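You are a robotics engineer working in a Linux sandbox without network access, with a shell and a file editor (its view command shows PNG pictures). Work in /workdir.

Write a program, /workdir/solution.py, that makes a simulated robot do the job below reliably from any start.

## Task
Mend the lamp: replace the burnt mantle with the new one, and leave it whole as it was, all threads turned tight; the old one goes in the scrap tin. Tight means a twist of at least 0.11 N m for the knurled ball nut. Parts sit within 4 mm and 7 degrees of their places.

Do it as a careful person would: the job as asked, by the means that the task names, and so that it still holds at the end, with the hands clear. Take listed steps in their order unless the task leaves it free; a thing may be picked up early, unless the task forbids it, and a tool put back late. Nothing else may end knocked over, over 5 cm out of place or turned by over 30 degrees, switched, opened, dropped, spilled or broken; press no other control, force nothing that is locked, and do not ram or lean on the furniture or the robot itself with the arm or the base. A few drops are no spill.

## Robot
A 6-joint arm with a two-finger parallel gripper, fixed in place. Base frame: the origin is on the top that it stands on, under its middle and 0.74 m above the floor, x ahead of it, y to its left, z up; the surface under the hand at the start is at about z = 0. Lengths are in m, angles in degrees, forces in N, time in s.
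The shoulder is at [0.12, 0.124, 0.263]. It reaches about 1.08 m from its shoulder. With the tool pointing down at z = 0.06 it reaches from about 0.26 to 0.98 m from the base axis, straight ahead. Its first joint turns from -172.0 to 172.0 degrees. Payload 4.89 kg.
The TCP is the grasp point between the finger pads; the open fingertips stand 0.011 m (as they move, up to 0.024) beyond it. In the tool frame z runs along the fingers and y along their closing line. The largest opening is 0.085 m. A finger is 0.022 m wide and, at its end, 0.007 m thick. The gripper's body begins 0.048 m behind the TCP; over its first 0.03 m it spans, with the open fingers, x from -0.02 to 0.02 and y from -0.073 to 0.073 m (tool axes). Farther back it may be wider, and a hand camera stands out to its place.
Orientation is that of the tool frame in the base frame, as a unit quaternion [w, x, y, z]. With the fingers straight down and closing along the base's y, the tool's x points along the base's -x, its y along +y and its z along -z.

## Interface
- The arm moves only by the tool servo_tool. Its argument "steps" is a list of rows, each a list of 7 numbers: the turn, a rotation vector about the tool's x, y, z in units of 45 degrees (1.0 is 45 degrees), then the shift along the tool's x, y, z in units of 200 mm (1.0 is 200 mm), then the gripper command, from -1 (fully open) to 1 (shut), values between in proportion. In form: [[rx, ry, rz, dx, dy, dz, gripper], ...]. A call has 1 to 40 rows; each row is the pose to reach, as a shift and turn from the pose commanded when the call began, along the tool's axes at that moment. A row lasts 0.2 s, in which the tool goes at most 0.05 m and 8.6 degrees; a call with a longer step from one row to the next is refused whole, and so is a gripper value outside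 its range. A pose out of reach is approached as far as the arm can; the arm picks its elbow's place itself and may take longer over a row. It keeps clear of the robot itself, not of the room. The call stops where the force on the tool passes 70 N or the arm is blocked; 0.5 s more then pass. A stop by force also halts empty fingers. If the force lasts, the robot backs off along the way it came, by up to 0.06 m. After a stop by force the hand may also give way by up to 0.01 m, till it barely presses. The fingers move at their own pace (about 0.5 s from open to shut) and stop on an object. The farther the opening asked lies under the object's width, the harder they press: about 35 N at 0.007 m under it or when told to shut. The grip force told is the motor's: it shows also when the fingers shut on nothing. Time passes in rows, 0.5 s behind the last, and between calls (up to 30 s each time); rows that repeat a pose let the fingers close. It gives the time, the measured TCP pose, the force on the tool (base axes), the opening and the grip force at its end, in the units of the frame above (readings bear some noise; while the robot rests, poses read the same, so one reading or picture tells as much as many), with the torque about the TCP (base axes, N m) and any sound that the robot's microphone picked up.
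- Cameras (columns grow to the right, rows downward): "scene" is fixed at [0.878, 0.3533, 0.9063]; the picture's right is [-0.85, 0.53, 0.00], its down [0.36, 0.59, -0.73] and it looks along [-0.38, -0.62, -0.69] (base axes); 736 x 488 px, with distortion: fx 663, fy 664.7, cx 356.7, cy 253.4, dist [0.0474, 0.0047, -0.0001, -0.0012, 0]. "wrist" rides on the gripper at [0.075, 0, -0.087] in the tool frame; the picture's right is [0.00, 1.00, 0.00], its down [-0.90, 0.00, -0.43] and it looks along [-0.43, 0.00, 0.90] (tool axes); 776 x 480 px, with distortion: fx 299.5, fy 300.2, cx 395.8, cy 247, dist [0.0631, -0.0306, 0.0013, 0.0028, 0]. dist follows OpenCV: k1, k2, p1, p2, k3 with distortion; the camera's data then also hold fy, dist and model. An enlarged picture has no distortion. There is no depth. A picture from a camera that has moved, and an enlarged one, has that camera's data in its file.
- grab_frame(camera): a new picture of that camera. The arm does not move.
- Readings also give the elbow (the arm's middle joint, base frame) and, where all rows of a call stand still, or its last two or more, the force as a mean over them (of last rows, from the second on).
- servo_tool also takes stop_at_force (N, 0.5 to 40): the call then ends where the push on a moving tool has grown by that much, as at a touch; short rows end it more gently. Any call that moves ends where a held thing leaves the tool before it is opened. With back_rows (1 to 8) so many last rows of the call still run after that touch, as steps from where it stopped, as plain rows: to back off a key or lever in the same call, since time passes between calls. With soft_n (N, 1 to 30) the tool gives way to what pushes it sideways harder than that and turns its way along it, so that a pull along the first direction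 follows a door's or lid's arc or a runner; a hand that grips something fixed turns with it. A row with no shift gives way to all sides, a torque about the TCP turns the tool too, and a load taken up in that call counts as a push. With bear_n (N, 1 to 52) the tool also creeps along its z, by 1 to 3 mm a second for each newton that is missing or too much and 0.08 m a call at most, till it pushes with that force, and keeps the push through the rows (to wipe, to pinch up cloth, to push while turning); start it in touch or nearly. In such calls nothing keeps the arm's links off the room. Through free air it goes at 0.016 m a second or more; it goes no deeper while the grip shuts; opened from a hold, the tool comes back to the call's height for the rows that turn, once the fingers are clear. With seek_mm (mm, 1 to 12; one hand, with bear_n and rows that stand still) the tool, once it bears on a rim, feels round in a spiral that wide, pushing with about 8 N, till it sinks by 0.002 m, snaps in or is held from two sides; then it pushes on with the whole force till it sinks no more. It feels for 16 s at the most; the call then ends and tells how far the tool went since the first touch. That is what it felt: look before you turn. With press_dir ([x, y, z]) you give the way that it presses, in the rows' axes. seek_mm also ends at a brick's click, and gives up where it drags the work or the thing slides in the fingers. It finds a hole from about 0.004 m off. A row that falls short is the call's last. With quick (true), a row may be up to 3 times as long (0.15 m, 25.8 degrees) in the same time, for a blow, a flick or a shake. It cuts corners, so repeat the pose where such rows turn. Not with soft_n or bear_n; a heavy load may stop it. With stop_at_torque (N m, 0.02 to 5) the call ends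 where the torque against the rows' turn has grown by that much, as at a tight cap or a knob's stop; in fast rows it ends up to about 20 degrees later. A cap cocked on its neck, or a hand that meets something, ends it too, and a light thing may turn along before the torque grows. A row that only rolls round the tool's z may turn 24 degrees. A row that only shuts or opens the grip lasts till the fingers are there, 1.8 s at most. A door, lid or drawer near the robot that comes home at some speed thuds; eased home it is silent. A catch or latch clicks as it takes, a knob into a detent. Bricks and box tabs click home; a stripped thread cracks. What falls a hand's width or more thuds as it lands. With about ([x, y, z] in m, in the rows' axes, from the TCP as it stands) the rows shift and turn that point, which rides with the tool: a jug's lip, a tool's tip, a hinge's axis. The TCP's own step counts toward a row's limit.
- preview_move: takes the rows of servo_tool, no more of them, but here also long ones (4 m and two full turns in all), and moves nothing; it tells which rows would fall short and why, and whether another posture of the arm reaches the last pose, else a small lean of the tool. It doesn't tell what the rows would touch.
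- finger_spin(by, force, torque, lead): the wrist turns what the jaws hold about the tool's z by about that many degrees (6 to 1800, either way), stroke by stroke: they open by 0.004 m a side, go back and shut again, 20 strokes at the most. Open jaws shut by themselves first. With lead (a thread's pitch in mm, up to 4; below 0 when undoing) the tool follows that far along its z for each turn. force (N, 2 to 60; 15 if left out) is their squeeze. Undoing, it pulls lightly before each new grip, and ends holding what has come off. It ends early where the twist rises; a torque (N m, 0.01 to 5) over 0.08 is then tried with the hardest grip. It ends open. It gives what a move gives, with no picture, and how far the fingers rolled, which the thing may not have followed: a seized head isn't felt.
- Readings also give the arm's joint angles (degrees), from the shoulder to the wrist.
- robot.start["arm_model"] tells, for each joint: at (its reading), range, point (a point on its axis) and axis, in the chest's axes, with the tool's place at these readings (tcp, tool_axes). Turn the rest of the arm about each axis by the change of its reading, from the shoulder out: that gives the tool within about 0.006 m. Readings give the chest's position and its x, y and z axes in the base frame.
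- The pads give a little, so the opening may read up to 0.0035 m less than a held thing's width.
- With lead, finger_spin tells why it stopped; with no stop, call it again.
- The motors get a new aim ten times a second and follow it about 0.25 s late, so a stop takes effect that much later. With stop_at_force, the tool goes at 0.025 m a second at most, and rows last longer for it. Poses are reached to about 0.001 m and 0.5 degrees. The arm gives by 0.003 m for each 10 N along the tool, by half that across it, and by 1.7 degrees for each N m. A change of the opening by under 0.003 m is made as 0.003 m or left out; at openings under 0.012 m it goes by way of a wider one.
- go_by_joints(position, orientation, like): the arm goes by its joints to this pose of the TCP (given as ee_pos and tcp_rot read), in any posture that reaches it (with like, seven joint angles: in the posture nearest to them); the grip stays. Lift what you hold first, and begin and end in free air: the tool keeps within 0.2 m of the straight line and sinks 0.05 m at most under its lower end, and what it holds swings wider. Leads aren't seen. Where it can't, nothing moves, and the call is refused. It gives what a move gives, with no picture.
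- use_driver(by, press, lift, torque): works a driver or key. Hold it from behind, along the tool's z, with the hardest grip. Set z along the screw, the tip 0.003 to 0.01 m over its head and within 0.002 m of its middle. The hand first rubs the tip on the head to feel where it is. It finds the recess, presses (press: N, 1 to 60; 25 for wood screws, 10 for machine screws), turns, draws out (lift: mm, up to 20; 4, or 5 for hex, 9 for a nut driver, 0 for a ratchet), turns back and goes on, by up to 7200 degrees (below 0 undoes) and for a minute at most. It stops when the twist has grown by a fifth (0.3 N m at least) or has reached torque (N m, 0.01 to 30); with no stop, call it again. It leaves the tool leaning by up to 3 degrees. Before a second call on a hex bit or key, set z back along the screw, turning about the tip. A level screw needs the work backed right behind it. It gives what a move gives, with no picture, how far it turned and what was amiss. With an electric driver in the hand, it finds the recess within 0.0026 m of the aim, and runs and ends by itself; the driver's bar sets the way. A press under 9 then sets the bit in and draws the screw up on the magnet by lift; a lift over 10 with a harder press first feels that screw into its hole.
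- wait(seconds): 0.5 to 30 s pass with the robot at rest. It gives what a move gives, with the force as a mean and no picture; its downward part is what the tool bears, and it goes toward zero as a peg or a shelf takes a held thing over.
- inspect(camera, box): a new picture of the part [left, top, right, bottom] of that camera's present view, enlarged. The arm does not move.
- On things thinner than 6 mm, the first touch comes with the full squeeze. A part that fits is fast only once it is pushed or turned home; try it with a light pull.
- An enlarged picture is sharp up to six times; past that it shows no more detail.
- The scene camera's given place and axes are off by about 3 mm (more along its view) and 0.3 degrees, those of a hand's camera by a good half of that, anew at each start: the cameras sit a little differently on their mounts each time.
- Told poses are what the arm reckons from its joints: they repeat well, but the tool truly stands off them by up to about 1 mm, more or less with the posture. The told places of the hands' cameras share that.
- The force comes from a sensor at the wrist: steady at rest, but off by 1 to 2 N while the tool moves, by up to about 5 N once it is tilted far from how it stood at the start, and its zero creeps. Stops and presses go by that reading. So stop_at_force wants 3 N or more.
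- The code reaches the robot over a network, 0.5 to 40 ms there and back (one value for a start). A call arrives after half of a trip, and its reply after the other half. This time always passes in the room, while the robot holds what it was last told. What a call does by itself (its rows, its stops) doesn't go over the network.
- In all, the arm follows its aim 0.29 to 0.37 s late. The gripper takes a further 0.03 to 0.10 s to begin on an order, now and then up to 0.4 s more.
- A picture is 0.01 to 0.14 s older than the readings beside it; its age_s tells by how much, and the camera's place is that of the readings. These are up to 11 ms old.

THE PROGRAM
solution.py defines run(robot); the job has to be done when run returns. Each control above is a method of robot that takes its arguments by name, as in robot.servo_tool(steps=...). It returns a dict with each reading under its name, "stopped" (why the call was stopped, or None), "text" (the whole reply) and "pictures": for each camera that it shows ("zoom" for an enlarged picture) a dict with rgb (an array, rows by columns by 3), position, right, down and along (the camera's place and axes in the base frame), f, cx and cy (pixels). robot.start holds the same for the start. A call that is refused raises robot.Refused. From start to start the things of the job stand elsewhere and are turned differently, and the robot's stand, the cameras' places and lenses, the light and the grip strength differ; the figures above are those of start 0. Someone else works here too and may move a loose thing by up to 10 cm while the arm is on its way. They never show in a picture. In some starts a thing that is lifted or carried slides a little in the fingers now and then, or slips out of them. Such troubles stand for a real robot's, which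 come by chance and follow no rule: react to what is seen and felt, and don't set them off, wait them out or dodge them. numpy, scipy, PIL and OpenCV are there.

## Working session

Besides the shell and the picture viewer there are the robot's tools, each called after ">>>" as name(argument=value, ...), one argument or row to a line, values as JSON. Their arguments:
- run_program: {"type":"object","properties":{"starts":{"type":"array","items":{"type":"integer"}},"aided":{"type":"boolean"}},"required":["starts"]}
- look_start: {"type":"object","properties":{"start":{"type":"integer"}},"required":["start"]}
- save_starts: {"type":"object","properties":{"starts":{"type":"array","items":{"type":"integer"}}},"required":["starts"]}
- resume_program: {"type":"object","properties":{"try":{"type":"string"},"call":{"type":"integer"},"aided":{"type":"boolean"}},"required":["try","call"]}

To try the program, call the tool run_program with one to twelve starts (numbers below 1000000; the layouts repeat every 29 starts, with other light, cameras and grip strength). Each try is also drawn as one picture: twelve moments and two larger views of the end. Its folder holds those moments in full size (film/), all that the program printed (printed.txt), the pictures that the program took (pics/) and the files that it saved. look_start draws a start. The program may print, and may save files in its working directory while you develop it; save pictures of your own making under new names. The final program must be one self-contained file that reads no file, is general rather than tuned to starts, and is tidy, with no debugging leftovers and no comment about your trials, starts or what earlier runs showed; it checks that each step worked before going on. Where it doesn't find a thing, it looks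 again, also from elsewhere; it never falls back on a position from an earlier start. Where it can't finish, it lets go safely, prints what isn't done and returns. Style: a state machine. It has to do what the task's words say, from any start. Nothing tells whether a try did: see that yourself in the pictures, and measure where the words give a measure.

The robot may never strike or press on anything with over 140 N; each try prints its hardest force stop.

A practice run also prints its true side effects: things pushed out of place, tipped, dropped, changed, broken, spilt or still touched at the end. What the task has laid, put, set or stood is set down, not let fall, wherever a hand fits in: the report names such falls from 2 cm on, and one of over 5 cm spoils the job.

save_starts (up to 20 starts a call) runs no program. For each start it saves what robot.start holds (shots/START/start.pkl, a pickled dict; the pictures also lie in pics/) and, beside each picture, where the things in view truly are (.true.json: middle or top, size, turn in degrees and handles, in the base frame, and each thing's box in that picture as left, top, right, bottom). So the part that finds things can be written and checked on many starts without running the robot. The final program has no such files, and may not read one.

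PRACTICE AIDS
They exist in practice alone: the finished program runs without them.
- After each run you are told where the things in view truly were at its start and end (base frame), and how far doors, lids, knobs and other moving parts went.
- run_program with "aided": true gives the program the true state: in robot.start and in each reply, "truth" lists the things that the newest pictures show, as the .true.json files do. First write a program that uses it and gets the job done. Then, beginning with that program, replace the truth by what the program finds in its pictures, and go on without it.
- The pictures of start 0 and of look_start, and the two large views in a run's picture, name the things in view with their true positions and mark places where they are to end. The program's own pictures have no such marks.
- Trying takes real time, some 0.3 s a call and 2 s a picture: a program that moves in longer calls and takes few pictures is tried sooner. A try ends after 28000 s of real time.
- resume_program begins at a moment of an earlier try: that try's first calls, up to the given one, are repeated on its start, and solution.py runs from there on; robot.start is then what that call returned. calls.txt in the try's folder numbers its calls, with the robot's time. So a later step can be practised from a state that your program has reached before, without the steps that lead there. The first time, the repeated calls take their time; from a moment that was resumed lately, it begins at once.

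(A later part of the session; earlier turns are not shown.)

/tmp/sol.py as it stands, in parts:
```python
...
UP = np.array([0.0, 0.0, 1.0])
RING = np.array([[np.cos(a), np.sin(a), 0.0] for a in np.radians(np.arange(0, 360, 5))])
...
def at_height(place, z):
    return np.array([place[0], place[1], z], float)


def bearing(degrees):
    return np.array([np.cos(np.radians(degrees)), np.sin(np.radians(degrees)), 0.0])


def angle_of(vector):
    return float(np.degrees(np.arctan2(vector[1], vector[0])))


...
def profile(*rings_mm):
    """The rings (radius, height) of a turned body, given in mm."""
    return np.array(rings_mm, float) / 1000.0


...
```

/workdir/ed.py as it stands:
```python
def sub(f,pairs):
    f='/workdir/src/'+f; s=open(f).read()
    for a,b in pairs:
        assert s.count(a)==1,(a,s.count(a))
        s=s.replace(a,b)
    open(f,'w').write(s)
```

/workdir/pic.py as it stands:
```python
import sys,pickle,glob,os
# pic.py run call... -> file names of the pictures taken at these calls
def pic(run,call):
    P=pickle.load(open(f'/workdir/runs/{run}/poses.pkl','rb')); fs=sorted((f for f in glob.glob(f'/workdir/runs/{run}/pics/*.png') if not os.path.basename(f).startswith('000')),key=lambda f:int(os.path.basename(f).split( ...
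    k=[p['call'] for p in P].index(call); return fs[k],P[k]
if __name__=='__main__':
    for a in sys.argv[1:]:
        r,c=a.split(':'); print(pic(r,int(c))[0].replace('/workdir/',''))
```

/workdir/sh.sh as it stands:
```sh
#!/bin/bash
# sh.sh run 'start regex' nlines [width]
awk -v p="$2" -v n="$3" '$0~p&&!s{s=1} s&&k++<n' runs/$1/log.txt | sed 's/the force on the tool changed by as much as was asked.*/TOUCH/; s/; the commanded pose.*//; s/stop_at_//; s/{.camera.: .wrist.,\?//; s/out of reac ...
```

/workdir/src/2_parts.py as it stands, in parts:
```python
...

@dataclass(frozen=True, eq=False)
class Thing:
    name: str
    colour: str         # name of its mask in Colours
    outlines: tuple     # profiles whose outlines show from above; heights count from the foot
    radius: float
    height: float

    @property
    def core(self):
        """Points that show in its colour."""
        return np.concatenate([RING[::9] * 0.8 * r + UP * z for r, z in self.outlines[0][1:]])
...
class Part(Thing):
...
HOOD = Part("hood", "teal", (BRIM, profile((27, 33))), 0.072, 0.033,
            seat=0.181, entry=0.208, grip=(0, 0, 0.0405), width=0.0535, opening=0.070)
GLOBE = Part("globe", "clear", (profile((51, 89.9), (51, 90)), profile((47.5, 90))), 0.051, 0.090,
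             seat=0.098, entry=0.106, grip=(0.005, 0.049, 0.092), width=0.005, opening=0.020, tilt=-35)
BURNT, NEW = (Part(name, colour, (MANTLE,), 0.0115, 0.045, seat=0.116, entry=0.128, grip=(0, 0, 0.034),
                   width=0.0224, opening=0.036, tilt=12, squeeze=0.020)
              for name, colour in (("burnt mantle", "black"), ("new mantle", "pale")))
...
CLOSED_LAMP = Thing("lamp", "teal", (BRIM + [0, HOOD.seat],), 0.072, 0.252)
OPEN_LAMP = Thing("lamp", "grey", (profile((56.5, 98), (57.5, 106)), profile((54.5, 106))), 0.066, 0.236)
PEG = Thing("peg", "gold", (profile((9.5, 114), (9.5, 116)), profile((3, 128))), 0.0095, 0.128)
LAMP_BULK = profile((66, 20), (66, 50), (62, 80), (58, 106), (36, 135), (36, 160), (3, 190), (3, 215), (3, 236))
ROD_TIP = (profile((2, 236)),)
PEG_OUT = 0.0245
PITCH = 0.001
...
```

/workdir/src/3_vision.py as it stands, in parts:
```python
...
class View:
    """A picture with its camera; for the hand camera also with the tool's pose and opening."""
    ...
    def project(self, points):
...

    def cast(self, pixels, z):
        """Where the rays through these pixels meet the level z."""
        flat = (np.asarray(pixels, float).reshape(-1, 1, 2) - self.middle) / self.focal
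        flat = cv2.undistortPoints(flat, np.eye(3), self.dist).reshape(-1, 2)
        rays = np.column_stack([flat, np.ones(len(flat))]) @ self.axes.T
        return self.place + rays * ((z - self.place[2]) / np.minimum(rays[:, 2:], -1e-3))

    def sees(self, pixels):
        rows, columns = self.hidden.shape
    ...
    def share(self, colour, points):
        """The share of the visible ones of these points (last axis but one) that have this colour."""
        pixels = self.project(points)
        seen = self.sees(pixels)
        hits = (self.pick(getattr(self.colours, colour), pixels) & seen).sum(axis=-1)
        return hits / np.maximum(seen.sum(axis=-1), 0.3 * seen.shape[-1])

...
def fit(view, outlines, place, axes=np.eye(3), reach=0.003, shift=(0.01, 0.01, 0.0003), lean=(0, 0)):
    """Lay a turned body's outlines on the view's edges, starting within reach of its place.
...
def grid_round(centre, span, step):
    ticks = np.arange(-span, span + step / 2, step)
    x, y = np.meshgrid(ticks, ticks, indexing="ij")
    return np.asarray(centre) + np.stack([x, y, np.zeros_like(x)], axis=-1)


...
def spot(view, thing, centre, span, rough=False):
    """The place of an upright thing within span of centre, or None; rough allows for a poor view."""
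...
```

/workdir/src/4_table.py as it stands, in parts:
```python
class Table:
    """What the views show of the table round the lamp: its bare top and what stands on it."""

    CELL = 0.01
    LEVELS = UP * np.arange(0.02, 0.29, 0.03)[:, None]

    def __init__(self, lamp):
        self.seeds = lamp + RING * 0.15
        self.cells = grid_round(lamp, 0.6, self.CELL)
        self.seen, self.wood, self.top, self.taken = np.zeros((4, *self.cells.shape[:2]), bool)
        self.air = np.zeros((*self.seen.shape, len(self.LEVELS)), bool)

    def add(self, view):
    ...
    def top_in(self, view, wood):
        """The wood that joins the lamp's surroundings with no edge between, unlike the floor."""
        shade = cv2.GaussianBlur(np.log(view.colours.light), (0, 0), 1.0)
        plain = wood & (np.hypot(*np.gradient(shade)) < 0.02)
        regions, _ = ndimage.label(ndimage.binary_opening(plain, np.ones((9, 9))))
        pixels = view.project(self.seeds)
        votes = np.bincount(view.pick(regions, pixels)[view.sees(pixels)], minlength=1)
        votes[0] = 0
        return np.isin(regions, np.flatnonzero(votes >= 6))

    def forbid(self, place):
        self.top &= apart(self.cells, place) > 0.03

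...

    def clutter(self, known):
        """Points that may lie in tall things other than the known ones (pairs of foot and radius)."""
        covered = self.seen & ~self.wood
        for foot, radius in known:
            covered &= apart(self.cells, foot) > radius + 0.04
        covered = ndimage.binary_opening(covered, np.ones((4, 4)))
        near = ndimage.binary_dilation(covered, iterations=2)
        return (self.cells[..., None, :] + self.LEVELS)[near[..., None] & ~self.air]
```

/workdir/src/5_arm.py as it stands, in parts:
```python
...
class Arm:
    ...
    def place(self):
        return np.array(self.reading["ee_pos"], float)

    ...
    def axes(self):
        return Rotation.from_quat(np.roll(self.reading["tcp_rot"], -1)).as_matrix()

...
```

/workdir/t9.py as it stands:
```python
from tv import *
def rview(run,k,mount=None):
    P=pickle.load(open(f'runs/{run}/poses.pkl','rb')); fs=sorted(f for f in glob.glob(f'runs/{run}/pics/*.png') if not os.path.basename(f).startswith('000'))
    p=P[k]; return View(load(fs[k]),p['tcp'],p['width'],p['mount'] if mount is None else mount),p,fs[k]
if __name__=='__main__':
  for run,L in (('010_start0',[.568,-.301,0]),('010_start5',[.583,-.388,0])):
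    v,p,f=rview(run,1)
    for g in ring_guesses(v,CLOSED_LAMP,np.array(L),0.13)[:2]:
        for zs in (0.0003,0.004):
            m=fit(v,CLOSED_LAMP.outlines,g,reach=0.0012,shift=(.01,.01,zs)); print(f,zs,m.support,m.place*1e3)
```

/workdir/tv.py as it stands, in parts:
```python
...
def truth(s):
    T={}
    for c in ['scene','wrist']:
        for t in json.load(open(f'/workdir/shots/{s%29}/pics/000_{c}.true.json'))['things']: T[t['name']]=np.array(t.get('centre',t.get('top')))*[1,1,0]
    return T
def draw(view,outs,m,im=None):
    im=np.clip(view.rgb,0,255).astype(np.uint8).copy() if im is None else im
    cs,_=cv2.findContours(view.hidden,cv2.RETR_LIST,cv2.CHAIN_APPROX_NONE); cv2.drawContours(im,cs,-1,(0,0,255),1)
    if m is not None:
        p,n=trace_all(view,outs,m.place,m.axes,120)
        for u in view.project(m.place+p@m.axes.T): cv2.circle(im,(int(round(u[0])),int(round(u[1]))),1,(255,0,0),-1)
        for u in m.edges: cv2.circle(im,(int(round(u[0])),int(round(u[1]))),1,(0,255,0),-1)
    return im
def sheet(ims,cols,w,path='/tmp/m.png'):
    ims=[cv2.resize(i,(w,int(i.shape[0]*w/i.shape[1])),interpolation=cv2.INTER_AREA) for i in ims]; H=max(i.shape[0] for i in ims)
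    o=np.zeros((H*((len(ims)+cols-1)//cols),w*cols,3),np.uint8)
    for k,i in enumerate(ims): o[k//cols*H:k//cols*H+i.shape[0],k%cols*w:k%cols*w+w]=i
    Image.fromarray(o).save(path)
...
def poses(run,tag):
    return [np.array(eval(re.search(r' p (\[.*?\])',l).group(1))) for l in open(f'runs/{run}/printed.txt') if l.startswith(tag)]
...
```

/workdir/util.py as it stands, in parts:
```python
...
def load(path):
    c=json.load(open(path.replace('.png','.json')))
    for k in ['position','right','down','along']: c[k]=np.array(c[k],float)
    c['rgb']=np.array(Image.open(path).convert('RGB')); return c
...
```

```bash
cd /workdir && cat > t15.py <<'EOF'
from t12 import *
ims=[]
for run,call,thing,z in (('012_start21',126,BURNT,.116),('012_start21',185,PEG,0),('012_start0',238,PEG,0),('012_start12',184,NEW,.116)):
    f,p=pic(run,call); v=View(load(f),p['tcp'],p['width'],p['mount']); L=spot(v,OPEN_LAMP,at_height(p['truth']['camp lamp base']['centre'],0),0.01)
    feet=L+RING*PEG_OUT+UP*z
    sh=ndimage.uniform_filter1d(v.share(thing.colour,feet[:,None]+thing.core),7,mode='wrap')
    m=fit(v,thing.outlines,feet[np.argmax(sh)],reach=0.002); print(run,m.support,sh.max(),(m.place-L)*1e3)
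    im=draw(v,thing.outlines,m); c=v.project(L+UP*0.13).astype(int); x,y=max(c[0]-170,0),max(c[1]-170,0); ims.append(im[y:y+340,x:x+340])
sheet(ims,4,460)
EOF
python t15.py; grep -h -B1 " peg " runs/012_start*/log.txt | grep -v '^--' | paste - - | cut -c1-100 | head -30
```

```text
012_start21 0.925 0.7142857142857142 [ -3.65 -23.55 115.98]
012_start21 0.4791666666666667 0.5535714285714286 [ -5.23 -22.94   0.  ]
012_start0 0.825 0.5357142857142857 [-23.75  -5.64  -0.01]
012_start12 0.2833333333333333 1.0000000000000002 [  5.5   24.63 116.  ]
  match burnt mantle [(0.93, 0.97)]	 peg True [-23.3, -5.7, 0.0] -166.2 deg
 lamp True [568.4, -301.3, 0.0] ('T', [0.568, -0.301, 0.118], -167.0, 0, [0.0, 0.236])	  match peg [
 peg True [-23.3, -5.8, 0.0] -166.0 deg	 lamp True [568.1, -300.9, 0.0] ('T', [0.568, -0.301, 0.118]
  match peg [(0.85, 1.0)]	 peg True [-23.2, -5.8, 0.0] -166.0 deg
 lamp True [568.4, -301.0, 0.0] ('T', [0.568, -0.301, 0.118], -167.0, 0, [0.0, 0.236])	  match peg [
 peg True [-23.4, -5.8, 0.0] -166.0 deg	 lamp True [568.1, -300.9, 0.0] ('T', [0.568, -0.301, 0.118]
  match peg [(0.55, 0.5)]	 peg False [-23.4, -5.8, 0.0] -166.0 deg
!!  Setback('the bare peg is not to be seen')	 lamp True [568.4, -301.0, 0.0] ('T', [0.568, -0.301, 
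  match peg [(0.91, 1.0)]	 peg True [-23.3, -5.9, 0.0] -165.8 deg
  match burnt mantle [(0.82, 0.82)]	 peg True [-23.9, 0.5, 0.0] 178.8 deg
 lamp True [503.9, -370.5, 0.0] ('T', [0.505, -0.371, 0.118], -180.0, 0, [0.0, 0.236])	  match peg [
 peg False [-23.9, 0.5, 0.0] 178.8 deg	!!  Setback('the bare peg is not to be seen')
 lamp True [503.8, -370.4, 0.0] ('T', [0.505, -0.371, 0.118], -180.0, 0, [0.0, 0.236])	  match peg [
 peg True [-24.2, 0.1, 0.0] 179.7 deg	  match burnt mantle [(0.98, 1.0)]
 peg True [-20.8, -12.4, 0.0] -149.1 deg	 lamp True [605.3, -186.6, 0.0] ('T', [0.606, -0.188, 0.118
  match peg [(0.88, 1.0)]	 peg True [-20.0, -12.8, 0.0] -147.3 deg
  match burnt mantle [(0.88, 0.78)]	 peg True [6.8, -22.7, 0.0] -73.2 deg
 lamp True [566.9, -185.0, 0.0] ('T', [0.567, -0.184, 0.118], -73.0, 0, [0.0, 0.236])	  match peg [(
 peg True [7.3, -23.0, 0.0] -72.3 deg	  match burnt mantle [(0.31, 0.72)]
 peg False None None	  match burnt mantle [(0.92, 0.78)]
 peg True [-3.7, -23.7, 0.0] -98.8 deg	 lamp True [333.9, 719.5, 0.0] ('T', [0.334, 0.719, 0.118], -
  match peg [(0.42, 0.62)]	 peg False [-3.7, -23.7, 0.0] -98.8 deg
!!  Setback('the bare peg is not to be seen')	 lamp True [334.3, 719.6, 0.0] ('T', [0.334, 0.719, 0.
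  match peg [(0.45, 0.62)]	 peg False [-3.7, -23.7, 0.0] -98.8 deg
!!  Setback('the bare peg is not to be seen')	 lamp True [334.3, 719.8, 0.0] ('T', [0.334, 0.719, 0.
  match peg [(0.46, 0.75)]	 peg False [-3.7, -23.7, 0.0] -98.8 deg
!!  Setback('the bare peg is not to be seen')	 lamp True [334.3, 719.8, 0.0] ('T', [0.334, 0.719, 0.
  match peg [(0.86, 1.0)]	 peg True [-3.5, -23.9, 0.0] -98.4 deg
  match burnt mantle [(0.86, 0.9)]	 peg True [-10.5, -20.8, 0.0] -116.8 deg
 lamp True [647.3, -223.6, 0.0] ('T', [0.648, -0.224, 0.118], -117.0, 0, [0.0, 0.236])	  match peg [
```

View /tmp/m.png

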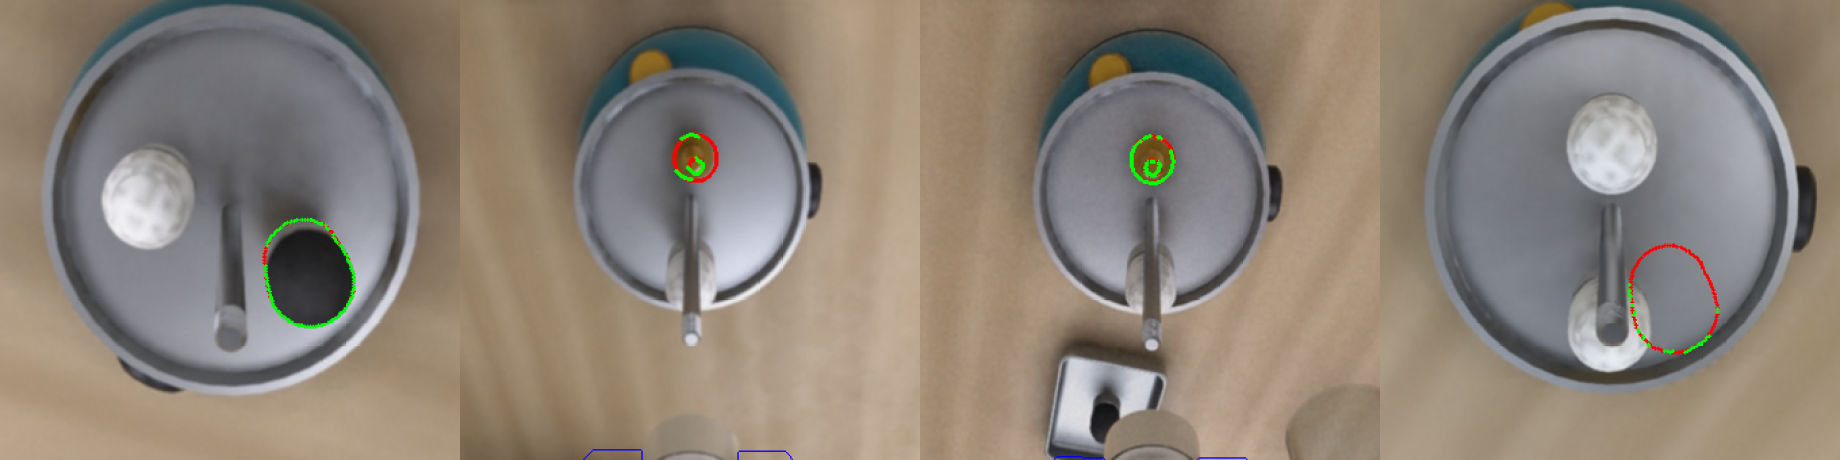

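```bash
cd /workdir && for s in 14 0; do ./sh.sh 012_start$s '== screw' 200 150 | tail -$([ $s = 14 ] && echo 48 || echo 36) | sed 's/\[[-0-9.]*, [-0-9.]*, \([0-9.]*\)\] j6/z \1 j6/' | cut -c1-130; echo; done
```

```text
   #397 t 748.7 n 14  z 259.2 j6 -160.3 F [0.6, -0.1, 0.5] Tz -0.01 w 0.0357 0.1
   #398 t 749.7 n 2  z 258.3 j6 -159.5 F [0.8, 0.5, 0.2] Tz 0.01 w 0.0357 0.1
   #399 t 750.9 n 2  z 258.4 j6 -159.5 F [1.1, 0.4, 0.6] Tz 0.0 w 0.0224 29.2
   #400 t 759.9 n 36 {'torque': 0.07} z 257.5 j6 160.3 F [3.6, 1.9, 0.4] Tz 0.01 w 0.0224 29.9
   #401 t 761.1 n 2  z 257.6 j6 160.2 F [0.6, 0.3, 0.0] Tz 0.0 w 0.0367 0.1
   #402 t 764.5 n 14  z 257.5 j6 -160.0 F [0.4, 0.0, 0.2] Tz 0.01 w 0.0367 0.1
   #403 t 765.5 n 2  z 258.8 j6 -159.9 F [0.7, -0.1, 0.1] Tz 0.01 w 0.0367 0.1
   #404 t 766.7 n 2  z 258.9 j6 -159.9 F [1.5, 0.9, 0.7] Tz 0.01 w 0.0228 29.4
   #405 t 769.3 n 36 {'torque': 0.07} z 258.7 j6 -83.0 F [0.7, -0.1, 0.4] Tz -0.11 w 0.0228 30.0 stopped in row 11: the torque gre
   #406 t 770.5 n 2  z 258.6 j6 -83.0 F [0.5, -0.1, 0.2] Tz 0.01 w 0.0364 0.1
   #407 t 771.9 n 4  z 258.5 j6 0.1 F [1.1, 0.3, -0.2] Tz 0.0 w 0.0364 0.2
   #408 t 772.9 n 2  z 257.4 j6 -0.2 F [0.5, 0.2, 0.0] Tz 0.0 w 0.0364 0.0
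   #409 t 774.1 n 2  z 257.3 j6 -0.1 F [1.7, 1.2, 0.1] Tz 0.01 w 0.0228 29.7
   #410 t 774.9 n 1  z 257.3 j6 -0.1 F [1.5, 1.3, 0.2] Tz 0.01 w 0.0228 29.6
   #411 t 775.7 n 1  z 257.3 j6 -0.1 F [1.5, 1.4, 0.2] Tz 0.02 w 0.0228 29.8
   #412 t 776.5 n 1  z 257.3 j6 -0.1 F [1.7, 1.1, 0.4] Tz 0.01 w 0.0228 29.5
   #413 t 777.3 n 1  z 257.3 j6 -0.1 F [1.6, 1.3, 0.3] Tz 0.01 w 0.0228 29.4
   #414 t 778.1 n 1  z 257.3 j6 -0.1 F [1.7, 1.4, 0.2] Tz 0.01 w 0.0228 29.7
   #415 t 778.9 n 1  z 257.3 j6 -0.1 F [0.6, 1.0, 2.8] Tz 0.01 w 0.0228 29.8
   #416 t 779.7 n 1  z 257.3 j6 2.1 F [0.5, 0.6, 3.3] Tz 0.12 w 0.0228 29.9
   #417 t 780.5 n 1  z 257.3 j6 2.1 F [0.6, 0.6, 3.2] Tz 0.11 w 0.0228 30.0
   #418 t 781.3 n 1  z 257.3 j6 2.1 F [0.5, 0.5, 3.1] Tz 0.11 w 0.0228 30.1
   #419 t 782.1 n 1  z 257.3 j6 4.5 F [0.5, 0.4, 2.6] Tz 0.13 w 0.0228 29.4
   #420 t 782.9 n 1  z 257.3 j6 4.5 F [0.7, 0.2, 2.8] Tz 0.14 w 0.0228 29.6
   #421 t 783.7 n 1  z 257.3 j6 4.5 F [0.5, 0.5, 2.8] Tz 0.12 w 0.0228 29.8
   #422 t 784.5 n 1  z 257.3 j6 6.8 F [0.6, 0.1, 3.6] Tz 0.15 w 0.0228 29.3
   #423 t 785.3 n 1  z 257.3 j6 6.8 F [0.6, 0.3, 3.4] Tz 0.15 w 0.0228 29.4
   #424 t 786.1 n 1  z 257.3 j6 6.8 F [0.4, 0.4, 3.5] Tz 0.15 w 0.0228 30.2
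   #425 t 786.9 n 1  z 257.3 j6 9.3 F [0.6, 0.4, 2.9] Tz 0.18 w 0.0228 29.8
   #426 t 787.7 n 1  z 257.3 j6 9.3 F [0.5, 0.4, 3.0] Tz 0.19 w 0.0228 29.7
   #427 t 788.5 n 1  z 257.3 j6 9.3 F [0.6, 0.3, 2.9] Tz 0.18 w 0.0228 30.1
   #428 t 789.3 n 1  z 257.3 j6 9.3 F [0.6, 0.2, 2.8] Tz 0.19 w 0.0228 29.4
   #429 t 790.1 n 1  z 257.3 j6 9.3 F [0.8, 0.2, 2.9] Tz 0.18 w 0.0228 29.6
   #430 t 790.9 n 1  z 257.3 j6 9.3 F [0.5, 0.2, 2.8] Tz 0.17 w 0.0228 29.6
   #431 t 791.7 n 1  z 257.3 j6 9.3 F [0.7, 0.2, 3.0] Tz 0.15 w 0.0228 29.5
   #432 t 792.9 n 2  z 256.3 j6 9.8 F [0.9, -0.1, -0.2] Tz 0.01 w 0.036 0.1
   #433 t 794.1 n 3  z 310.0 j6 9.9 F [0.6, -0.2, -0.2] Tz -0.01 w 0.036 0.0
== locate ball nut call 433 t 794.1 wall 1297
   #434 t 795.1 n 2  z 309.7 j6 9.1 F [0.3, 0.0, 0.2] Tz 0.0 w 0.036 0.0
   #435 t 796.1 n 2  z 309.8 j6 9.0 F [0.1, -0.5, -0.1] Tz 0.01 w 0.036 0.0
  #436 inspect  'box': [181, 13, 608, 278]} wall 1304
  match lamp [(1.0, 0.88), (0.2, 0.88), (0.2, 0.88), (0.23, 0.88)]
 lamp True [567.4, -185.7, 0.0] ('T', [0.567, -0.184, 0.118], -73.0, 0, [0.0, 0.236])
  match ball nut [(0.94, 0.97), (0.95, 0.97), (0.94, 0.97), (0.94, 0.97)]
 on lamp ball nut [567.6, -185.1, 230.2] ('T', [0.567, -0.184, 0.242], -178.0, 0, [0.231, 0.252])
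== next_order ball nut call 436 t 796.1 wall 1304
== withdraw ball nut call 436 t 796.1 wall 1304
   #437 t 797.7 n 4  z 380.0 j6 9.2 F [0.6, -0.4, -0.2] Tz -0.01 w 0.036 0.0

   #449 t 835.6 n 1  z 257.9 j6 14.0 F [-1.4, 1.0, 4.5] Tz 0.19 w 0.0224 34.6
   #450 t 836.5 n 1  z 257.9 j6 14.1 F [-1.5, 0.8, 4.6] Tz 0.16 w 0.0224 34.5
   #451 t 837.3 n 1  z 257.9 j6 14.1 F [-1.4, 0.9, 4.4] Tz 0.16 w 0.0224 35.0
   #452 t 838.2 n 1  z 257.9 j6 16.6 F [-1.4, 1.1, 4.7] Tz 0.2 w 0.0224 35.0
   #453 t 839.1 n 1  z 257.9 j6 16.7 F [-1.4, 1.0, 4.5] Tz 0.18 w 0.0224 34.7
   #454 t 840.0 n 1  z 257.9 j6 16.7 F [-1.3, 0.8, 4.5] Tz 0.19 w 0.0224 35.1
   #455 t 840.9 n 1  z 257.9 j6 19.1 F [-1.4, 1.3, 4.7] Tz 0.21 w 0.0224 34.5
   #456 t 841.7 n 1  z 257.9 j6 19.1 F [-1.5, 1.3, 4.5] Tz 0.21 w 0.0224 35.5
   #457 t 842.6 n 1  z 257.9 j6 19.1 F [-1.4, 1.4, 4.5] Tz 0.2 w 0.0224 35.2
   #458 t 843.5 n 1  z 257.8 j6 21.7 F [-1.0, 0.4, 4.4] Tz 0.35 w 0.0224 34.3
   #459 t 844.4 n 1  z 257.8 j6 21.8 F [-1.0, 0.4, 4.5] Tz 0.32 w 0.0224 34.5
   #460 t 845.2 n 1  z 257.8 j6 21.8 F [-0.7, 0.3, 4.6] Tz 0.3 w 0.0224 34.9
   #461 t 846.1 n 1  z 257.8 j6 21.9 F [-0.6, 0.3, 4.7] Tz 0.26 w 0.0224 35.3
   #462 t 847.0 n 1  z 257.8 j6 22.0 F [-0.7, 0.6, 5.0] Tz 0.21 w 0.0224 35.0
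   #463 t 847.9 n 1  z 257.8 j6 22.1 F [-0.6, 0.5, 4.9] Tz 0.17 w 0.0224 34.8
   #464 t 848.8 n 1  z 257.8 j6 22.1 F [-0.5, 0.5, 4.6] Tz 0.15 w 0.0224 35.1
   #465 t 849.6 n 1  z 257.8 j6 24.1 F [-0.7, 0.8, 4.2] Tz 0.34 w 0.0228 34.0
   #466 t 850.5 n 1  z 257.8 j6 24.2 F [-0.9, 0.7, 4.2] Tz 0.32 w 0.0228 34.4
   #467 t 851.4 n 1  z 257.8 j6 24.2 F [-0.9, 0.6, 4.3] Tz 0.33 w 0.0228 34.7
   #468 t 852.3 n 1  z 257.8 j6 24.2 F [-0.8, 0.6, 4.2] Tz 0.33 w 0.0228 34.7
   #469 t 853.1 n 1  z 257.8 j6 24.2 F [-1.0, 0.7, 4.2] Tz 0.25 w 0.0228 34.8
   #470 t 854.0 n 1  z 257.8 j6 24.2 F [-0.9, 0.8, 4.4] Tz 0.31 w 0.0228 34.4
   #471 t 854.9 n 1  z 257.8 j6 24.2 F [-0.9, 0.8, 4.4] Tz 0.28 w 0.0228 35.0
   #472 t 856.6 n 2  z 257.8 j6 24.2 F [-0.3, 0.2, -0.2] Tz 0.01 w 0.0363 0.1
   #473 t 857.9 n 3  z 308.5 j6 24.7 F [-0.3, -0.1, -0.9] Tz 0.01 w 0.0363 0.0
== locate ball nut call 473 t 857.9 wall 1315
   #474 t 859.0 n 2  z 309.3 j6 23.2 F [-0.3, 0.4, -0.3] Tz 0.01 w 0.0363 0.1
   #475 t 860.0 n 2  z 310.3 j6 23.3 F [-0.2, 0.3, -0.6] Tz 0.01 w 0.0363 0.1
  #476 inspect  'box': [182, 16, 607, 279]} wall 1321
  match lamp [(1.0, 1.0), (0.28, 1.0), (0.28, 1.0), (0.28, 1.0)]
 lamp True [568.9, -301.4, 0.0] ('T', [0.569, -0.301, 0.118], -168.0, 0, [0.0, 0.236])
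  match ball nut [(0.96, 0.95), (0.96, 0.95), (0.96, 0.95), (0.96, 0.95)]
 on lamp ball nut [568.7, -301.0, 230.6] ('T', [0.569, -0.301, 0.242], 84.0, 0, [0.231, 0.252])
== next_order ball nut call 476 t 860.0 wall 1321
== withdraw ball nut call 476 t 860.0 wall 1321
   #477 t 861.8 n 4  z 380.4 j6 23.4 F [-0.4, 0.1, -1.2] Tz 0.0 w 0.0363 0.1
```

```bash
cd /workdir && for s in 0 21; do ./sh.sh 012_start$s '== screw' 200 190 | grep '^   #' | tail -$([ $s = 0 ] && echo 62 || echo 60) | sed 's/\[[-0-9.]*, [-0-9.]*, \([0-9.]*\)\] j6/z \1 j6/; s/ F \[[-0-9.]*, [-0-9.]*, \([-0-9.]*\)\]/ Fz \1/; s/ t [0-9.]*//' | awk '{k=""; for(i=1;i<=NF;i++){if($i=="j6")j=$(i+1); if($i=="Tz")t=$(i+1); if($i=="w")w=$(i+1)}; if($3!=1||(j-lj)>1){printf "\nn%s j6 %s w %s T",$3,j,w}; lj=j; printf " %s",t}'; echo; done; sed -n 1,12p runs/012_start0/calls.txt | cut -c1-100
```

```text
n14 j6 -160.4 w 0.036 T 0.0
n2 j6 -160.2 w 0.036 T 0.01
n2 j6 -159.6 w 0.0228 T -0.01
n36 j6 160.2 w 0.0228 T 0.04
n2 j6 160.2 w 0.036 T 0.02
n14 j6 -160.1 w 0.036 T 0.02
n2 j6 -159.8 w 0.036 T 0.02
n2 j6 -159.9 w 0.0228 T 0.02
n36 j6 -87.4 w 0.0228 T -0.1
n2 j6 -88.1 w 0.0356 T 0.0
n4 j6 0.2 w 0.0356 T 0.01
n2 j6 -0.1 w 0.0356 T 0.0
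n2 j6 -0.2 w 0.0224 T 0.03 0.07 0.07 0.06 0.06 0.05 0.06
n1 j6 2.0 w 0.0224 T 0.12 0.07 0.06
n1 j6 4.5 w 0.0224 T 0.13 0.12 0.11
n1 j6 6.9 w 0.0224 T 0.15 0.12 0.13
n1 j6 9.5 w 0.0224 T 0.16 0.14 0.15
n1 j6 11.8 w 0.0224 T 0.19 0.16 0.15
n1 j6 14.0 w 0.0224 T 0.19 0.16 0.16
n1 j6 16.6 w 0.0224 T 0.2 0.18 0.19
n1 j6 19.1 w 0.0224 T 0.21 0.21 0.2
n1 j6 21.7 w 0.0224 T 0.35 0.32 0.3 0.26 0.21 0.17 0.15
n1 j6 24.1 w 0.0228 T 0.34 0.32 0.33 0.33 0.25 0.31 0.28
n2 j6 24.2 w 0.0363 T 0.01
n3 j6 24.7 w 0.0363 T 0.01
n2 j6 23.2 w 0.0363 T 0.01
n2 j6 23.3 w 0.0363 T 0.01
n4 j6 23.4 w 0.0363 T 0.0

n1 j6 29.6 w 0.0228 T 0.09
n1 j6 32.2 w 0.0224 T 0.11 0.07 0.06
n1 j6 34.6 w 0.0224 T 0.12 0.1 0.09
n1 j6 36.9 w 0.0224 T 0.19 0.15 0.14
n1 j6 39.3 w 0.0224 T 0.28 0.25 0.15 0.17 0.13 0.13 0.12
n2 j6 40.1 w 0.0364 T 0.03
n9 j6 -160.2 w 0.0364 T 0.02
n2 j6 -159.9 w 0.0364 T 0.0
n2 j6 -159.9 w 0.0228 T 0.01
n36 j6 -159.2 w 0.0228 T -0.09
n2 j6 -159.3 w 0.0364 T 0.02
n7 j6 -0.1 w 0.0364 T 0.02
n2 j6 -0.2 w 0.0364 T 0.01
n2 j6 -0.2 w 0.0228 T 0.01 0.01 0.0 0.01 0.02 0.01 0.0
n1 j6 2.0 w 0.0228 T 0.2 0.13 0.09
n1 j6 4.5 w 0.0228 T 0.14 0.11 0.09
n1 j6 6.8 w 0.0228 T 0.21 0.17 0.16 0.17 0.15 0.14 0.15
n1 j6 9.5 w 0.0228 T 0.17 0.15 0.09
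n1 j6 11.8 w 0.0228 T 0.18 0.17 0.13
n1 j6 14.3 w 0.0228 T 0.19 0.17 0.15
n1 j6 17.0 w 0.0228 T 0.19 0.17 0.12
n1 j6 19.3 w 0.0228 T 0.18 0.16 0.11
1 3.6 s servo_tool
2 4.6 s servo_tool
3 4.7 s grab_frame
4 6.6 s servo_tool
5 7.6 s servo_tool
6 7.7 s inspect
7 11.2 s servo_tool
8 14.3 s servo_tool
9 15.4 s servo_tool
10 15.4 s inspect
11 17.3 s servo_tool
12 18.4 s servo_tool
```

```bash
cd /workdir && for s in 0 14 21; do grep "on lamp ball nut" runs/012_start$s/log.txt; grep " lamp True" runs/012_start$s/log.txt | tail -1; done; ./sh.sh 012_start21 '== screw' 200 190 | grep 'torque' | sed 's/\[[-0-9.]*, [-0-9.]*, \([0-9.]*\)\] j6/z \1 j6/' | cut -c1-130;  ./sh.sh 012_start14 '== unscrew' 12 190 | cut -c1-130; ls runs/00[3-8]_start0/; python - <<'EOF'
import pickle
P=pickle.load(open('/workdir/runs/012_start14/poses.pkl','rb'))
print(P[-1]['truth']['knurled ball nut'],P[0]['truth']['knurled ball nut'])
EOF
```

```text
 on lamp ball nut [568.1, -300.8, 231.4] ('T', [0.568, -0.301, 0.242], -167.0, 0, [0.231, 0.252])
 on lamp ball nut [568.7, -301.0, 230.6] ('T', [0.569, -0.301, 0.242], 84.0, 0, [0.231, 0.252])
 lamp True [568.9, -301.4, 0.0] ('T', [0.569, -0.301, 0.118], -168.0, 0, [0.0, 0.236])
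 on lamp ball nut [566.9, -184.9, 229.6] ('T', [0.567, -0.184, 0.242], -73.0, 0, [0.231, 0.252])
 on lamp ball nut [567.6, -185.1, 230.2] ('T', [0.567, -0.184, 0.242], -178.0, 0, [0.231, 0.252])
 lamp True [567.4, -185.7, 0.0] ('T', [0.567, -0.184, 0.118], -73.0, 0, [0.0, 0.236])
 on lamp ball nut [334.4, 719.4, 231.3] ('T', [0.334, 0.719, 0.242], -100.0, 0, [0.231, 0.252])
 on lamp ball nut [334.0, 719.5, 231.5] ('T', [0.334, 0.719, 0.242], -123.0, 0, [0.231, 0.252])
 lamp True [334.4, 719.3, 0.0] ('T', [0.334, 0.719, 0.118], -100.0, 0, [0.0, 0.236])
   #488 t 983.6 n 36 {'torque': 0.07} z 261.9 j6 160.0 F [0.2, 0.5, 0.6] Tz 0.06 w 0.0228 20.7
   #494 t 997.7 n 18 {'torque': 0.07} z 260.7 j6 159.8 F [-0.6, -0.4, 0.4] Tz 0.04 w 0.0228 20.5
   #499 t 1010.2 n 18 {'torque': 0.07} z 259.5 j6 160.1 F [0.1, 0.6, 0.1] Tz 0.04 w 0.0228 21.3
   #504 t 1022.3 n 18 {'torque': 0.07} z 258.5 j6 160.4 F [-0.1, -0.1, -0.1] Tz 0.05 w 0.0224 21.2
   #509 t 1038.8 n 36 {'torque': 0.07} z 258.0 j6 160.4 F [0.0, 0.8, -0.3] Tz 0.04 w 0.0228 20.3
   #514 t 1049.5 n 36 {'torque': 0.07} z 257.5 j6 -84.7 F [-0.3, 0.0, 0.5] Tz -0.12 w 0.0228 21.0 stopped in row 10: the torque gr
   #581 t 1111.5 n 36 {'torque': 0.07} z 257.0 j6 -158.8 F [0.0, 0.0, -0.1] Tz -0.12 w 0.0228 20.5 stopped in row 2: the torque gr
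   #648 t 1173.8 n 36 {'torque': 0.07} z 257.0 j6 -159.2 F [0.6, 0.7, -0.6] Tz -0.09 w 0.0228 21.4 stopped in row 2: the torque gr
== unscrew ball nut call 16 t 31.9 wall 78
   #17 t 33.5 n 2  [555.5, -220.0, 309.3] j6 70.1 F [0.3, 0.1, 0.2] Tz 0.01 w 0.036 0.1
   #18 t 36.5 n 12  [566.8, -184.5, 309.5] j6 160.0 F [0.1, -0.3, -0.1] Tz 0.0 w 0.036 0.1
   #19 t 39.5 n 5 {'force': 6} [566.7, -184.7, 256.4] j6 159.8 F [0.0, -0.2, 1.2] Tz 0.01 w 0.036 0.0
   #20 t 40.5 n 2  [566.6, -184.6, 256.5] j6 160.3 F [-0.1, -0.2, 0.6] Tz 0.0 w 0.036 0.0
   #21 t 41.7 n 2  [566.6, -184.6, 256.6] j6 160.4 F [0.1, -0.1, 0.8] Tz 0.0 w 0.0228 30.1
   #22 t 45.2 n 14  [566.6, -184.8, 256.9] j6 -159.6 F [0.0, 0.5, 0.4] Tz 0.0 w 0.0228 29.6
   #23 t 46.4 n 2  [566.6, -184.8, 256.9] j6 -159.6 F [0.3, 0.2, 0.4] Tz 0.0 w 0.0364 0.1
   #24 t 49.8 n 14  [566.9, -185.3, 256.5] j6 160.0 F [-0.1, -0.6, -0.2] Tz 0.01 w 0.0364 0.1
   #25 t 50.8 n 2  [567.1, -185.1, 257.4] j6 159.7 F [-0.1, -0.3, 0.1] Tz 0.01 w 0.0364 0.1
   #26 t 52.0 n 2  [567.1, -185.3, 257.6] j6 159.7 F [-0.3, -0.9, 0.3] Tz 0.0 w 0.0228 29.6
   #27 t 55.4 n 14  [567.3, -185.1, 258.5] j6 -160.4 F [-0.2, 0.0, 0.7] Tz -0.01 w 0.0228 29.9
runs/003_start0/:
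calls.txt
film
film.png
pics
printed.txt
solution.py

runs/004_start0/:
calls.txt
film
film.png
pics
printed.txt
solution.py

runs/005_start0/:
calls.txt
film
film.png
pics
printed.txt
solution.py

runs/006_start0/:
calls.txt
film
film.png
pics
printed.txt
solution.py

runs/007_start0/:
calls.txt
film
film.png
pics
printed.txt
solution.py

runs/008_start0/:
calls.txt
film
film.png
pics
printed.txt
solution.py
{'name': 'knurled ball nut', 'centre': [0.567, -0.184, 0.242], 'size': [0.023, 0.023, 0.021], 'yaw': -178.0, 'tilt': 0, 'foot_top_z': [0.231, 0.252]} {'name': 'knurled ball nut', 'centre': [0.567, -0.184, 0.242], 'size': [0.023, 0.023, 0.021], 'yaw': -73.0, 'tilt': 0, 'foot_top_z': [0.231, 0.252]}
```

```bash
cd /workdir && for s in 0 14 21; do grep -B3 -A12 "hold ball nut" runs/012_start$s/log.txt | grep "hold ball\|#" | sed 's/the force on the tool changed by as much as was asked.*/TOUCH/' | cut -c1-170 | sed -n '2,4p;7,12p'; echo; done
```

```text
   #388 t 722.8 n 2  [547.8, -260.3, 311.4] j6 -158.3 F [-0.1, -0.1, -1.0] Tz 0.02 w 0.0228 34.5
  #389 inspect {'camera': 'wrist', 'box': [110, 0, 679, 351]} wall 1103
 hold ball nut True off nominal [0.5, -0.0, -0.1] lean [-0.2, 0.3] centre [547.6, -259.9, 295.5] ('T', [0.547, -0.259, 0.295], -22.0, 1, [0.285, 0.306])
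   #392 t 727.8 n 2  [569.2, -301.7, 272.7] j6 -159.9 F [-0.1, 0.1, -0.2] Tz 0.02 w 0.0228 34.9
   #393 t 728.9 n 2  [569.1, -301.6, 267.2] j6 -160.4 F [0.1, 0.0, -0.5] Tz 0.02 w 0.0228 35.3
   #394 t 729.8 n 1  [569.1, -301.6, 267.3] j6 -160.4 F [0.2, 0.4, -0.5] Tz 0.03 w 0.0228 34.8
   #395 t 730.7 n 1  [569.0, -301.6, 267.3] j6 -160.4 F [0.0, 0.0, -0.5] Tz 0.02 w 0.0228 34.9
   #396 t 733.0 n 16 {'stop_at_force': 4} [568.8, -301.9, 262.3] j6 -160.2 F [-0.2, -0.4, 0.3] Tz 0.03 w 0.0228 34.8 stopped in row 9: TOUCH
   #397 t 741.7 n 36 {'stop_at_torque': 0.07} [569.5, -301.4, 261.6] j6 159.6 F [1.6, 2.9, -0.4] Tz 0.04 w 0.0228 35.1

   #370 t 686.3 n 2  [541.4, -148.2, 312.1] j6 -157.8 F [0.6, -0.7, -0.2] Tz 0.0 w 0.0228 30.6
  #371 inspect {'camera': 'wrist', 'box': [117, 0, 674, 344]} wall 1110
 hold ball nut True off nominal [-1.2, 0.5, -0.9] lean [0.3, -0.3] centre [541.7, -149.3, 295.4] ('T', [0.542, -0.148, 0.295], 66.0, 1, [0.285, 0.306])
   #374 t 691.0 n 2  [567.2, -185.2, 273.1] j6 -160.5 F [0.7, 0.1, -0.1] Tz 0.0 w 0.0228 29.7
   #375 t 692.0 n 2  [566.4, -184.1, 268.5] j6 -159.7 F [0.6, -0.3, 0.2] Tz 0.01 w 0.0228 29.7
   #376 t 692.8 n 1  [566.4, -184.1, 268.5] j6 -159.7 F [0.3, -0.5, 0.1] Tz 0.0 w 0.0228 30.2
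   #377 t 693.6 n 1  [566.4, -184.0, 268.5] j6 -159.7 F [0.3, -0.7, 0.2] Tz 0.01 w 0.0228 29.5
   #378 t 696.0 n 16 {'stop_at_force': 4} [566.8, -184.5, 263.2] j6 -159.7 F [0.8, -0.4, 0.8] Tz 0.0 w 0.0228 29.7 stopped in row 9: TOUCH
   #379 t 706.6 n 36 {'stop_at_torque': 0.07} [566.8, -184.8, 262.2] j6 160.4 F [-2.5, -0.4, 0.6] Tz 0.02 w 0.0228 30.2

   #479 t 960.4 n 2  [298.0, 689.8, 312.9] j6 -159.0 F [0.7, 0.6, -0.9] Tz 0.02 w 0.0228 20.6
  #480 inspect {'camera': 'wrist', 'box': [112, 0, 678, 349]} wall 1448
 hold ball nut True off nominal [-0.1, 0.3, -0.7] lean [0.2, -0.1] centre [298.3, 689.6, 296.4] ('T', [0.298, 0.69, 0.297], 131.0, 0, [0.286, 0.307])
   #483 t 965.2 n 2  [334.3, 719.4, 273.4] j6 -159.7 F [0.1, 0.4, -0.5] Tz 0.01 w 0.0228 21.2
   #484 t 966.3 n 2  [333.5, 719.9, 268.3] j6 -160.2 F [0.7, 0.8, -0.2] Tz 0.04 w 0.0228 20.5
   #485 t 967.1 n 1  [333.6, 719.9, 268.3] j6 -160.2 F [0.5, 0.6, -0.1] Tz 0.03 w 0.0228 20.8
   #486 t 968.0 n 1  [333.6, 719.9, 268.3] j6 -160.2 F [0.5, 0.9, -0.5] Tz 0.03 w 0.0228 20.7
   #487 t 970.5 n 16 {'stop_at_force': 4} [334.4, 719.7, 262.6] j6 -160.2 F [0.8, 1.3, -0.1] Tz 0.01 w 0.0228 20.7 stopped in row 10: TOUCH
   #488 t 983.6 n 36 {'stop_at_torque': 0.07} [334.1, 719.4, 261.9] j6 160.0 F [0.2, 0.5, 0.6] Tz 0.06 w 0.0228 20.7
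```

```bash
cd /workdir && cp -r src src_012 && cat > e1.py <<'EOF'
from ed import sub
sub('2_parts.py',[
('''           seat=0.181, entry=0.208,''','''           seat=0.181, entry=0.2195,'''),
('''GLOBE = Part("globe", "clear", (profile((51, 89.9), (51, 90)), profile((47.5, 90))), 0.051, 0.090,''',
 '''GLOBE = Part("globe", "clear", (profile((51, 89.9), (51, 90)), profile((47.5, 90))), 0.051, 0.090,'''),
('''OPEN_LAMP = Thing("lamp", "grey", (profile((56.5, 98), (57.5, 106)), profile((54.5, 106))), 0.066, 0.236)
''','''OPEN_LAMP = Thing("lamp", "grey", (profile((56.5, 98), (57.5, 106)), profile((54.5, 106))), 0.066, 0.236)
GLAZED_LAMP = Thing("lamp", "grey", (*OPEN_LAMP.outlines, profile((51, 188))), 0.066, 0.236)
'''),
('''ROD_TIP = (profile((2, 236)),)
''','''GLOBE_FOOT = profile((47.5, 0))
'''),
])
sub('3_vision.py',[
('''    def cast(self, pixels, z):
        """Where the rays through these pixels meet the level z."""
        flat = (np.asarray(pixels, float).reshape(-1, 1, 2) - self.middle) / self.focal
        flat = cv2.undistortPoints(flat, np.eye(3), self.dist).reshape(-1, 2)
        rays = np.column_stack([flat, np.ones(len(flat))]) @ self.axes.T
        return self.place + rays * ((z - self.place[2]) / np.minimum(rays[:, 2:], -1e-3))

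''',''),
])
sub('4_table.py',[
('''grid_round(lamp, 0.6, self.CELL)''','''grid_round(lamp, 0.85, self.CELL)'''),
('''    def forbid(self, place):''','''    def wall(self):
        """The wall behind the table: the line past which the views show most, but no wood."""
        cells, votes = self.cells[self.seen], np.where(self.wood[self.seen], -10, 1)
        best, wall = 0, Wall()
        for normal in RING:
            depths = cells @ normal
            order = np.argsort(-depths)
            scores = np.cumsum(votes[order]) * (depths[order] > max((self.seeds @ normal).max(), 0.3))
            if scores.max() > best:
                best, wall = scores.max(), Wall(angle_of(normal), depths[order[np.argmax(scores)]])
        return wall

    def forbid(self, place):'''),
('''class Table:
''','''@dataclass
class Wall:
    azimuth: float = 0.0
    distance: float = 9.0

    def gap(self, points):
        return self.distance - points @ bearing(self.azimuth)


class Table:
'''),
('''        covered = self.seen & ~self.wood
''','''        covered = self.seen & ~self.wood & (wall.gap(self.cells) > 0)
'''),
('''    def clutter(self, known):''','''    def clutter(self, known, wall):'''),
])
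EOF
python - <<'EOF'
s=open('/workdir/e1.py').read().replace("""('''           seat=0.181, entry=0.208,''','''           seat=0.181, entry=0.2195,'''),""","""('''seat=0.181, entry=0.208,''','''seat=0.181, entry=0.2195,'''),""")
open('/workdir/e1.py','w').write(s)
EOF
python e1.py && cat > t11.py <<'EOF'
from t10 import *
for s in range(29):
    d=pickle.load(open(f'shots/{s}/start.pkl','rb')); L=truth(s)['camp lamp base']
    tb=Table(L); t0=time.time()
    for v in (View(d['pictures']['scene']),View(d['pictures']['wrist'],d['ee_pos'],d['width'])): tb.add(v)
    t1=time.time(); w=tb.wall(); print(s,'%.0f %.2f lamp %.2f'%(w.azimuth,w.distance,w.gap(L)),end=' | ')
print(t1-t0,time.time()-t1)
EOF
python t11.py
```

```text
0 -115 0.51 lamp 0.48 | 1 -90 0.72 lamp 0.35 | 2 -90 0.78 lamp 0.51 | 3 -90 0.73 lamp 0.39 | 4 -90 0.78 lamp 0.37 | 5 -90 0.78 lamp 0.39 | 6 -90 0.80 lamp 0.36 | 7 -140 0.35 lamp 0.57 | 8 -90 0.76 lamp 0.33 | 9 -90 0.79 lamp 0.45 | 10 -90 0.77 lamp 0.51 | 11 -90 0.73 lamp 0.41 | 12 -105 0.61 lamp 0.59 | 13 -105 0.56 lamp 0.52 | 14 45 0.67 lamp 0.40 | 15 -105 0.59 lamp 0.47 | 16 -90 0.63 lamp 0.40 | 17 -90 0.79 lamp 0.48 | 18 -105 0.59 lamp 0.61 | 19 -90 0.68 lamp 0.53 | 20 -90 0.72 lamp 0.40 | 21 0 0.67 lamp 0.34 | 22 -95 0.68 lamp 0.51 | 23 -90 0.77 lamp 0.42 | 24 -110 0.58 lamp 0.44 | 25 -90 0.67 lamp 0.65 | 26 -90 0.78 lamp 0.40 | 27 -120 0.40 lamp 0.60 | 28 -90 0.78 lamp 0.49 | 0.24179363250732422 0.06166863441467285
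```

```bash
cd /workdir && python - <<'EOF'
from ed import sub
s=open('src/4_table.py').read(); a=s.index('    def wall(self):'); b=s.index('    def forbid')
sub('4_table.py',[(s[a:b],'''    def wall(self):
        """The wall behind the table: the longest straight edge of the wood past which no more shows."""
        wood, other = self.cells[self.wood], self.cells[self.seen & ~self.wood]
        best, wall = 20, Wall()
        for azimuth in np.arange(-180, 180, 2.5):
            edge = Wall(azimuth, np.percentile(wood @ bearing(azimuth), 99.7))
            length = min((edge.gap(wood) < 0.03).sum(), (np.abs(edge.gap(other) + 0.025) < 0.025).sum())
            if length > best and edge.distance > 0.3:
                best, wall = length, edge
        return wall

''')])
EOF
python t11.py
```

```text
0 -92 0.75 lamp 0.48 | 1 -90 0.72 lamp 0.35 | 2 -88 0.80 lamp 0.51 | 3 -92 0.70 lamp 0.39 | 4 -90 0.77 lamp 0.36 | 5 -90 0.78 lamp 0.39 | 6 -92 0.77 lamp 0.35 | 7 -88 0.80 lamp 0.47 | 8 -88 0.79 lamp 0.33 | 9 0 1.33 lamp 0.74 | 10 -90 0.77 lamp 0.51 | 11 -92 0.70 lamp 0.41 | 12 -92 0.74 lamp 0.57 | 13 -92 0.69 lamp 0.51 | 14 45 0.67 lamp 0.40 | 15 0 1.24 lamp 0.73 | 16 -88 0.65 lamp 0.40 | 17 -88 0.82 lamp 0.48 | 18 -92 0.70 lamp 0.58 | 19 -90 0.67 lamp 0.52 | 20 -90 0.72 lamp 0.40 | 21 -2 0.64 lamp 0.34 | 22 -92 0.69 lamp 0.49 | 23 -88 0.80 lamp 0.42 | 24 2 1.28 lamp 0.62 | 25 0 1.29 lamp 0.73 | 26 -90 0.78 lamp 0.40 | 27 -88 0.70 lamp 0.54 | 28 -88 0.81 lamp 0.49 | 0.3228573799133301 0.044295310974121094
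```

```bash
cd /workdir && python - <<'EOF'
from ed import sub
s=open('src/4_table.py').read(); a=s.index('    def wall(self):'); b=s.index('    def forbid')
sub('4_table.py',[(s[a:b],'''    def wall(self):
        """The wall behind the table: a long and near edge of the wood past which no more wood shows."""
        wood, other = self.cells[self.wood], self.cells[self.seen & ~self.wood]
        best, wall = 0, Wall()
        for azimuth in np.arange(-180, 180, 2.5):
            edge = Wall(azimuth, np.percentile(wood @ bearing(azimuth), 99.7))
            length = min((edge.gap(wood) < 0.03).sum(), (np.abs(edge.gap(other) + 0.025) < 0.025).sum())
            score = (length - 60) / max(edge.gap(self.lamp), 0.1) ** 2
            if score > best and edge.distance > 0.3:
                best, wall = score, edge
        return wall

'''),('''        self.seeds = lamp + RING * 0.15
''','''        self.lamp = lamp
'''),('view.project(self.seeds)','view.project(self.lamp + RING * 0.15)'),('0.85, self.CELL','0.7, self.CELL')])
EOF
python t11.py
```

```text
0 -92 0.75 lamp 0.48 | 1 -90 0.72 lamp 0.35 | 2 -88 0.80 lamp 0.51 | 3 -92 0.71 lamp 0.39 | 4 -88 0.80 lamp 0.36 | 5 -90 0.78 lamp 0.39 | 6 -92 0.77 lamp 0.35 | 7 -88 0.80 lamp 0.47 | 8 -90 0.76 lamp 0.33 | 9 -90 0.78 lamp 0.44 | 10 -90 0.77 lamp 0.51 | 11 -92 0.70 lamp 0.41 | 12 -92 0.74 lamp 0.57 | 13 -92 0.69 lamp 0.51 | 14 45 0.67 lamp 0.40 | 15 -90 0.72 lamp 0.46 | 16 -88 0.65 lamp 0.40 | 17 -88 0.82 lamp 0.48 | 18 -92 0.70 lamp 0.58 | 19 -90 0.67 lamp 0.52 | 20 -90 0.72 lamp 0.40 | 21 -2 0.64 lamp 0.34 | 22 -90 0.71 lamp 0.49 | 23 -88 0.80 lamp 0.42 | 24 -88 0.81 lamp 0.38 | 25 -92 0.65 lamp 0.65 | 26 -90 0.78 lamp 0.40 | 27 -88 0.70 lamp 0.54 | 28 -88 0.81 lamp 0.50 | 0.2668137550354004 0.038149118423461914
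```

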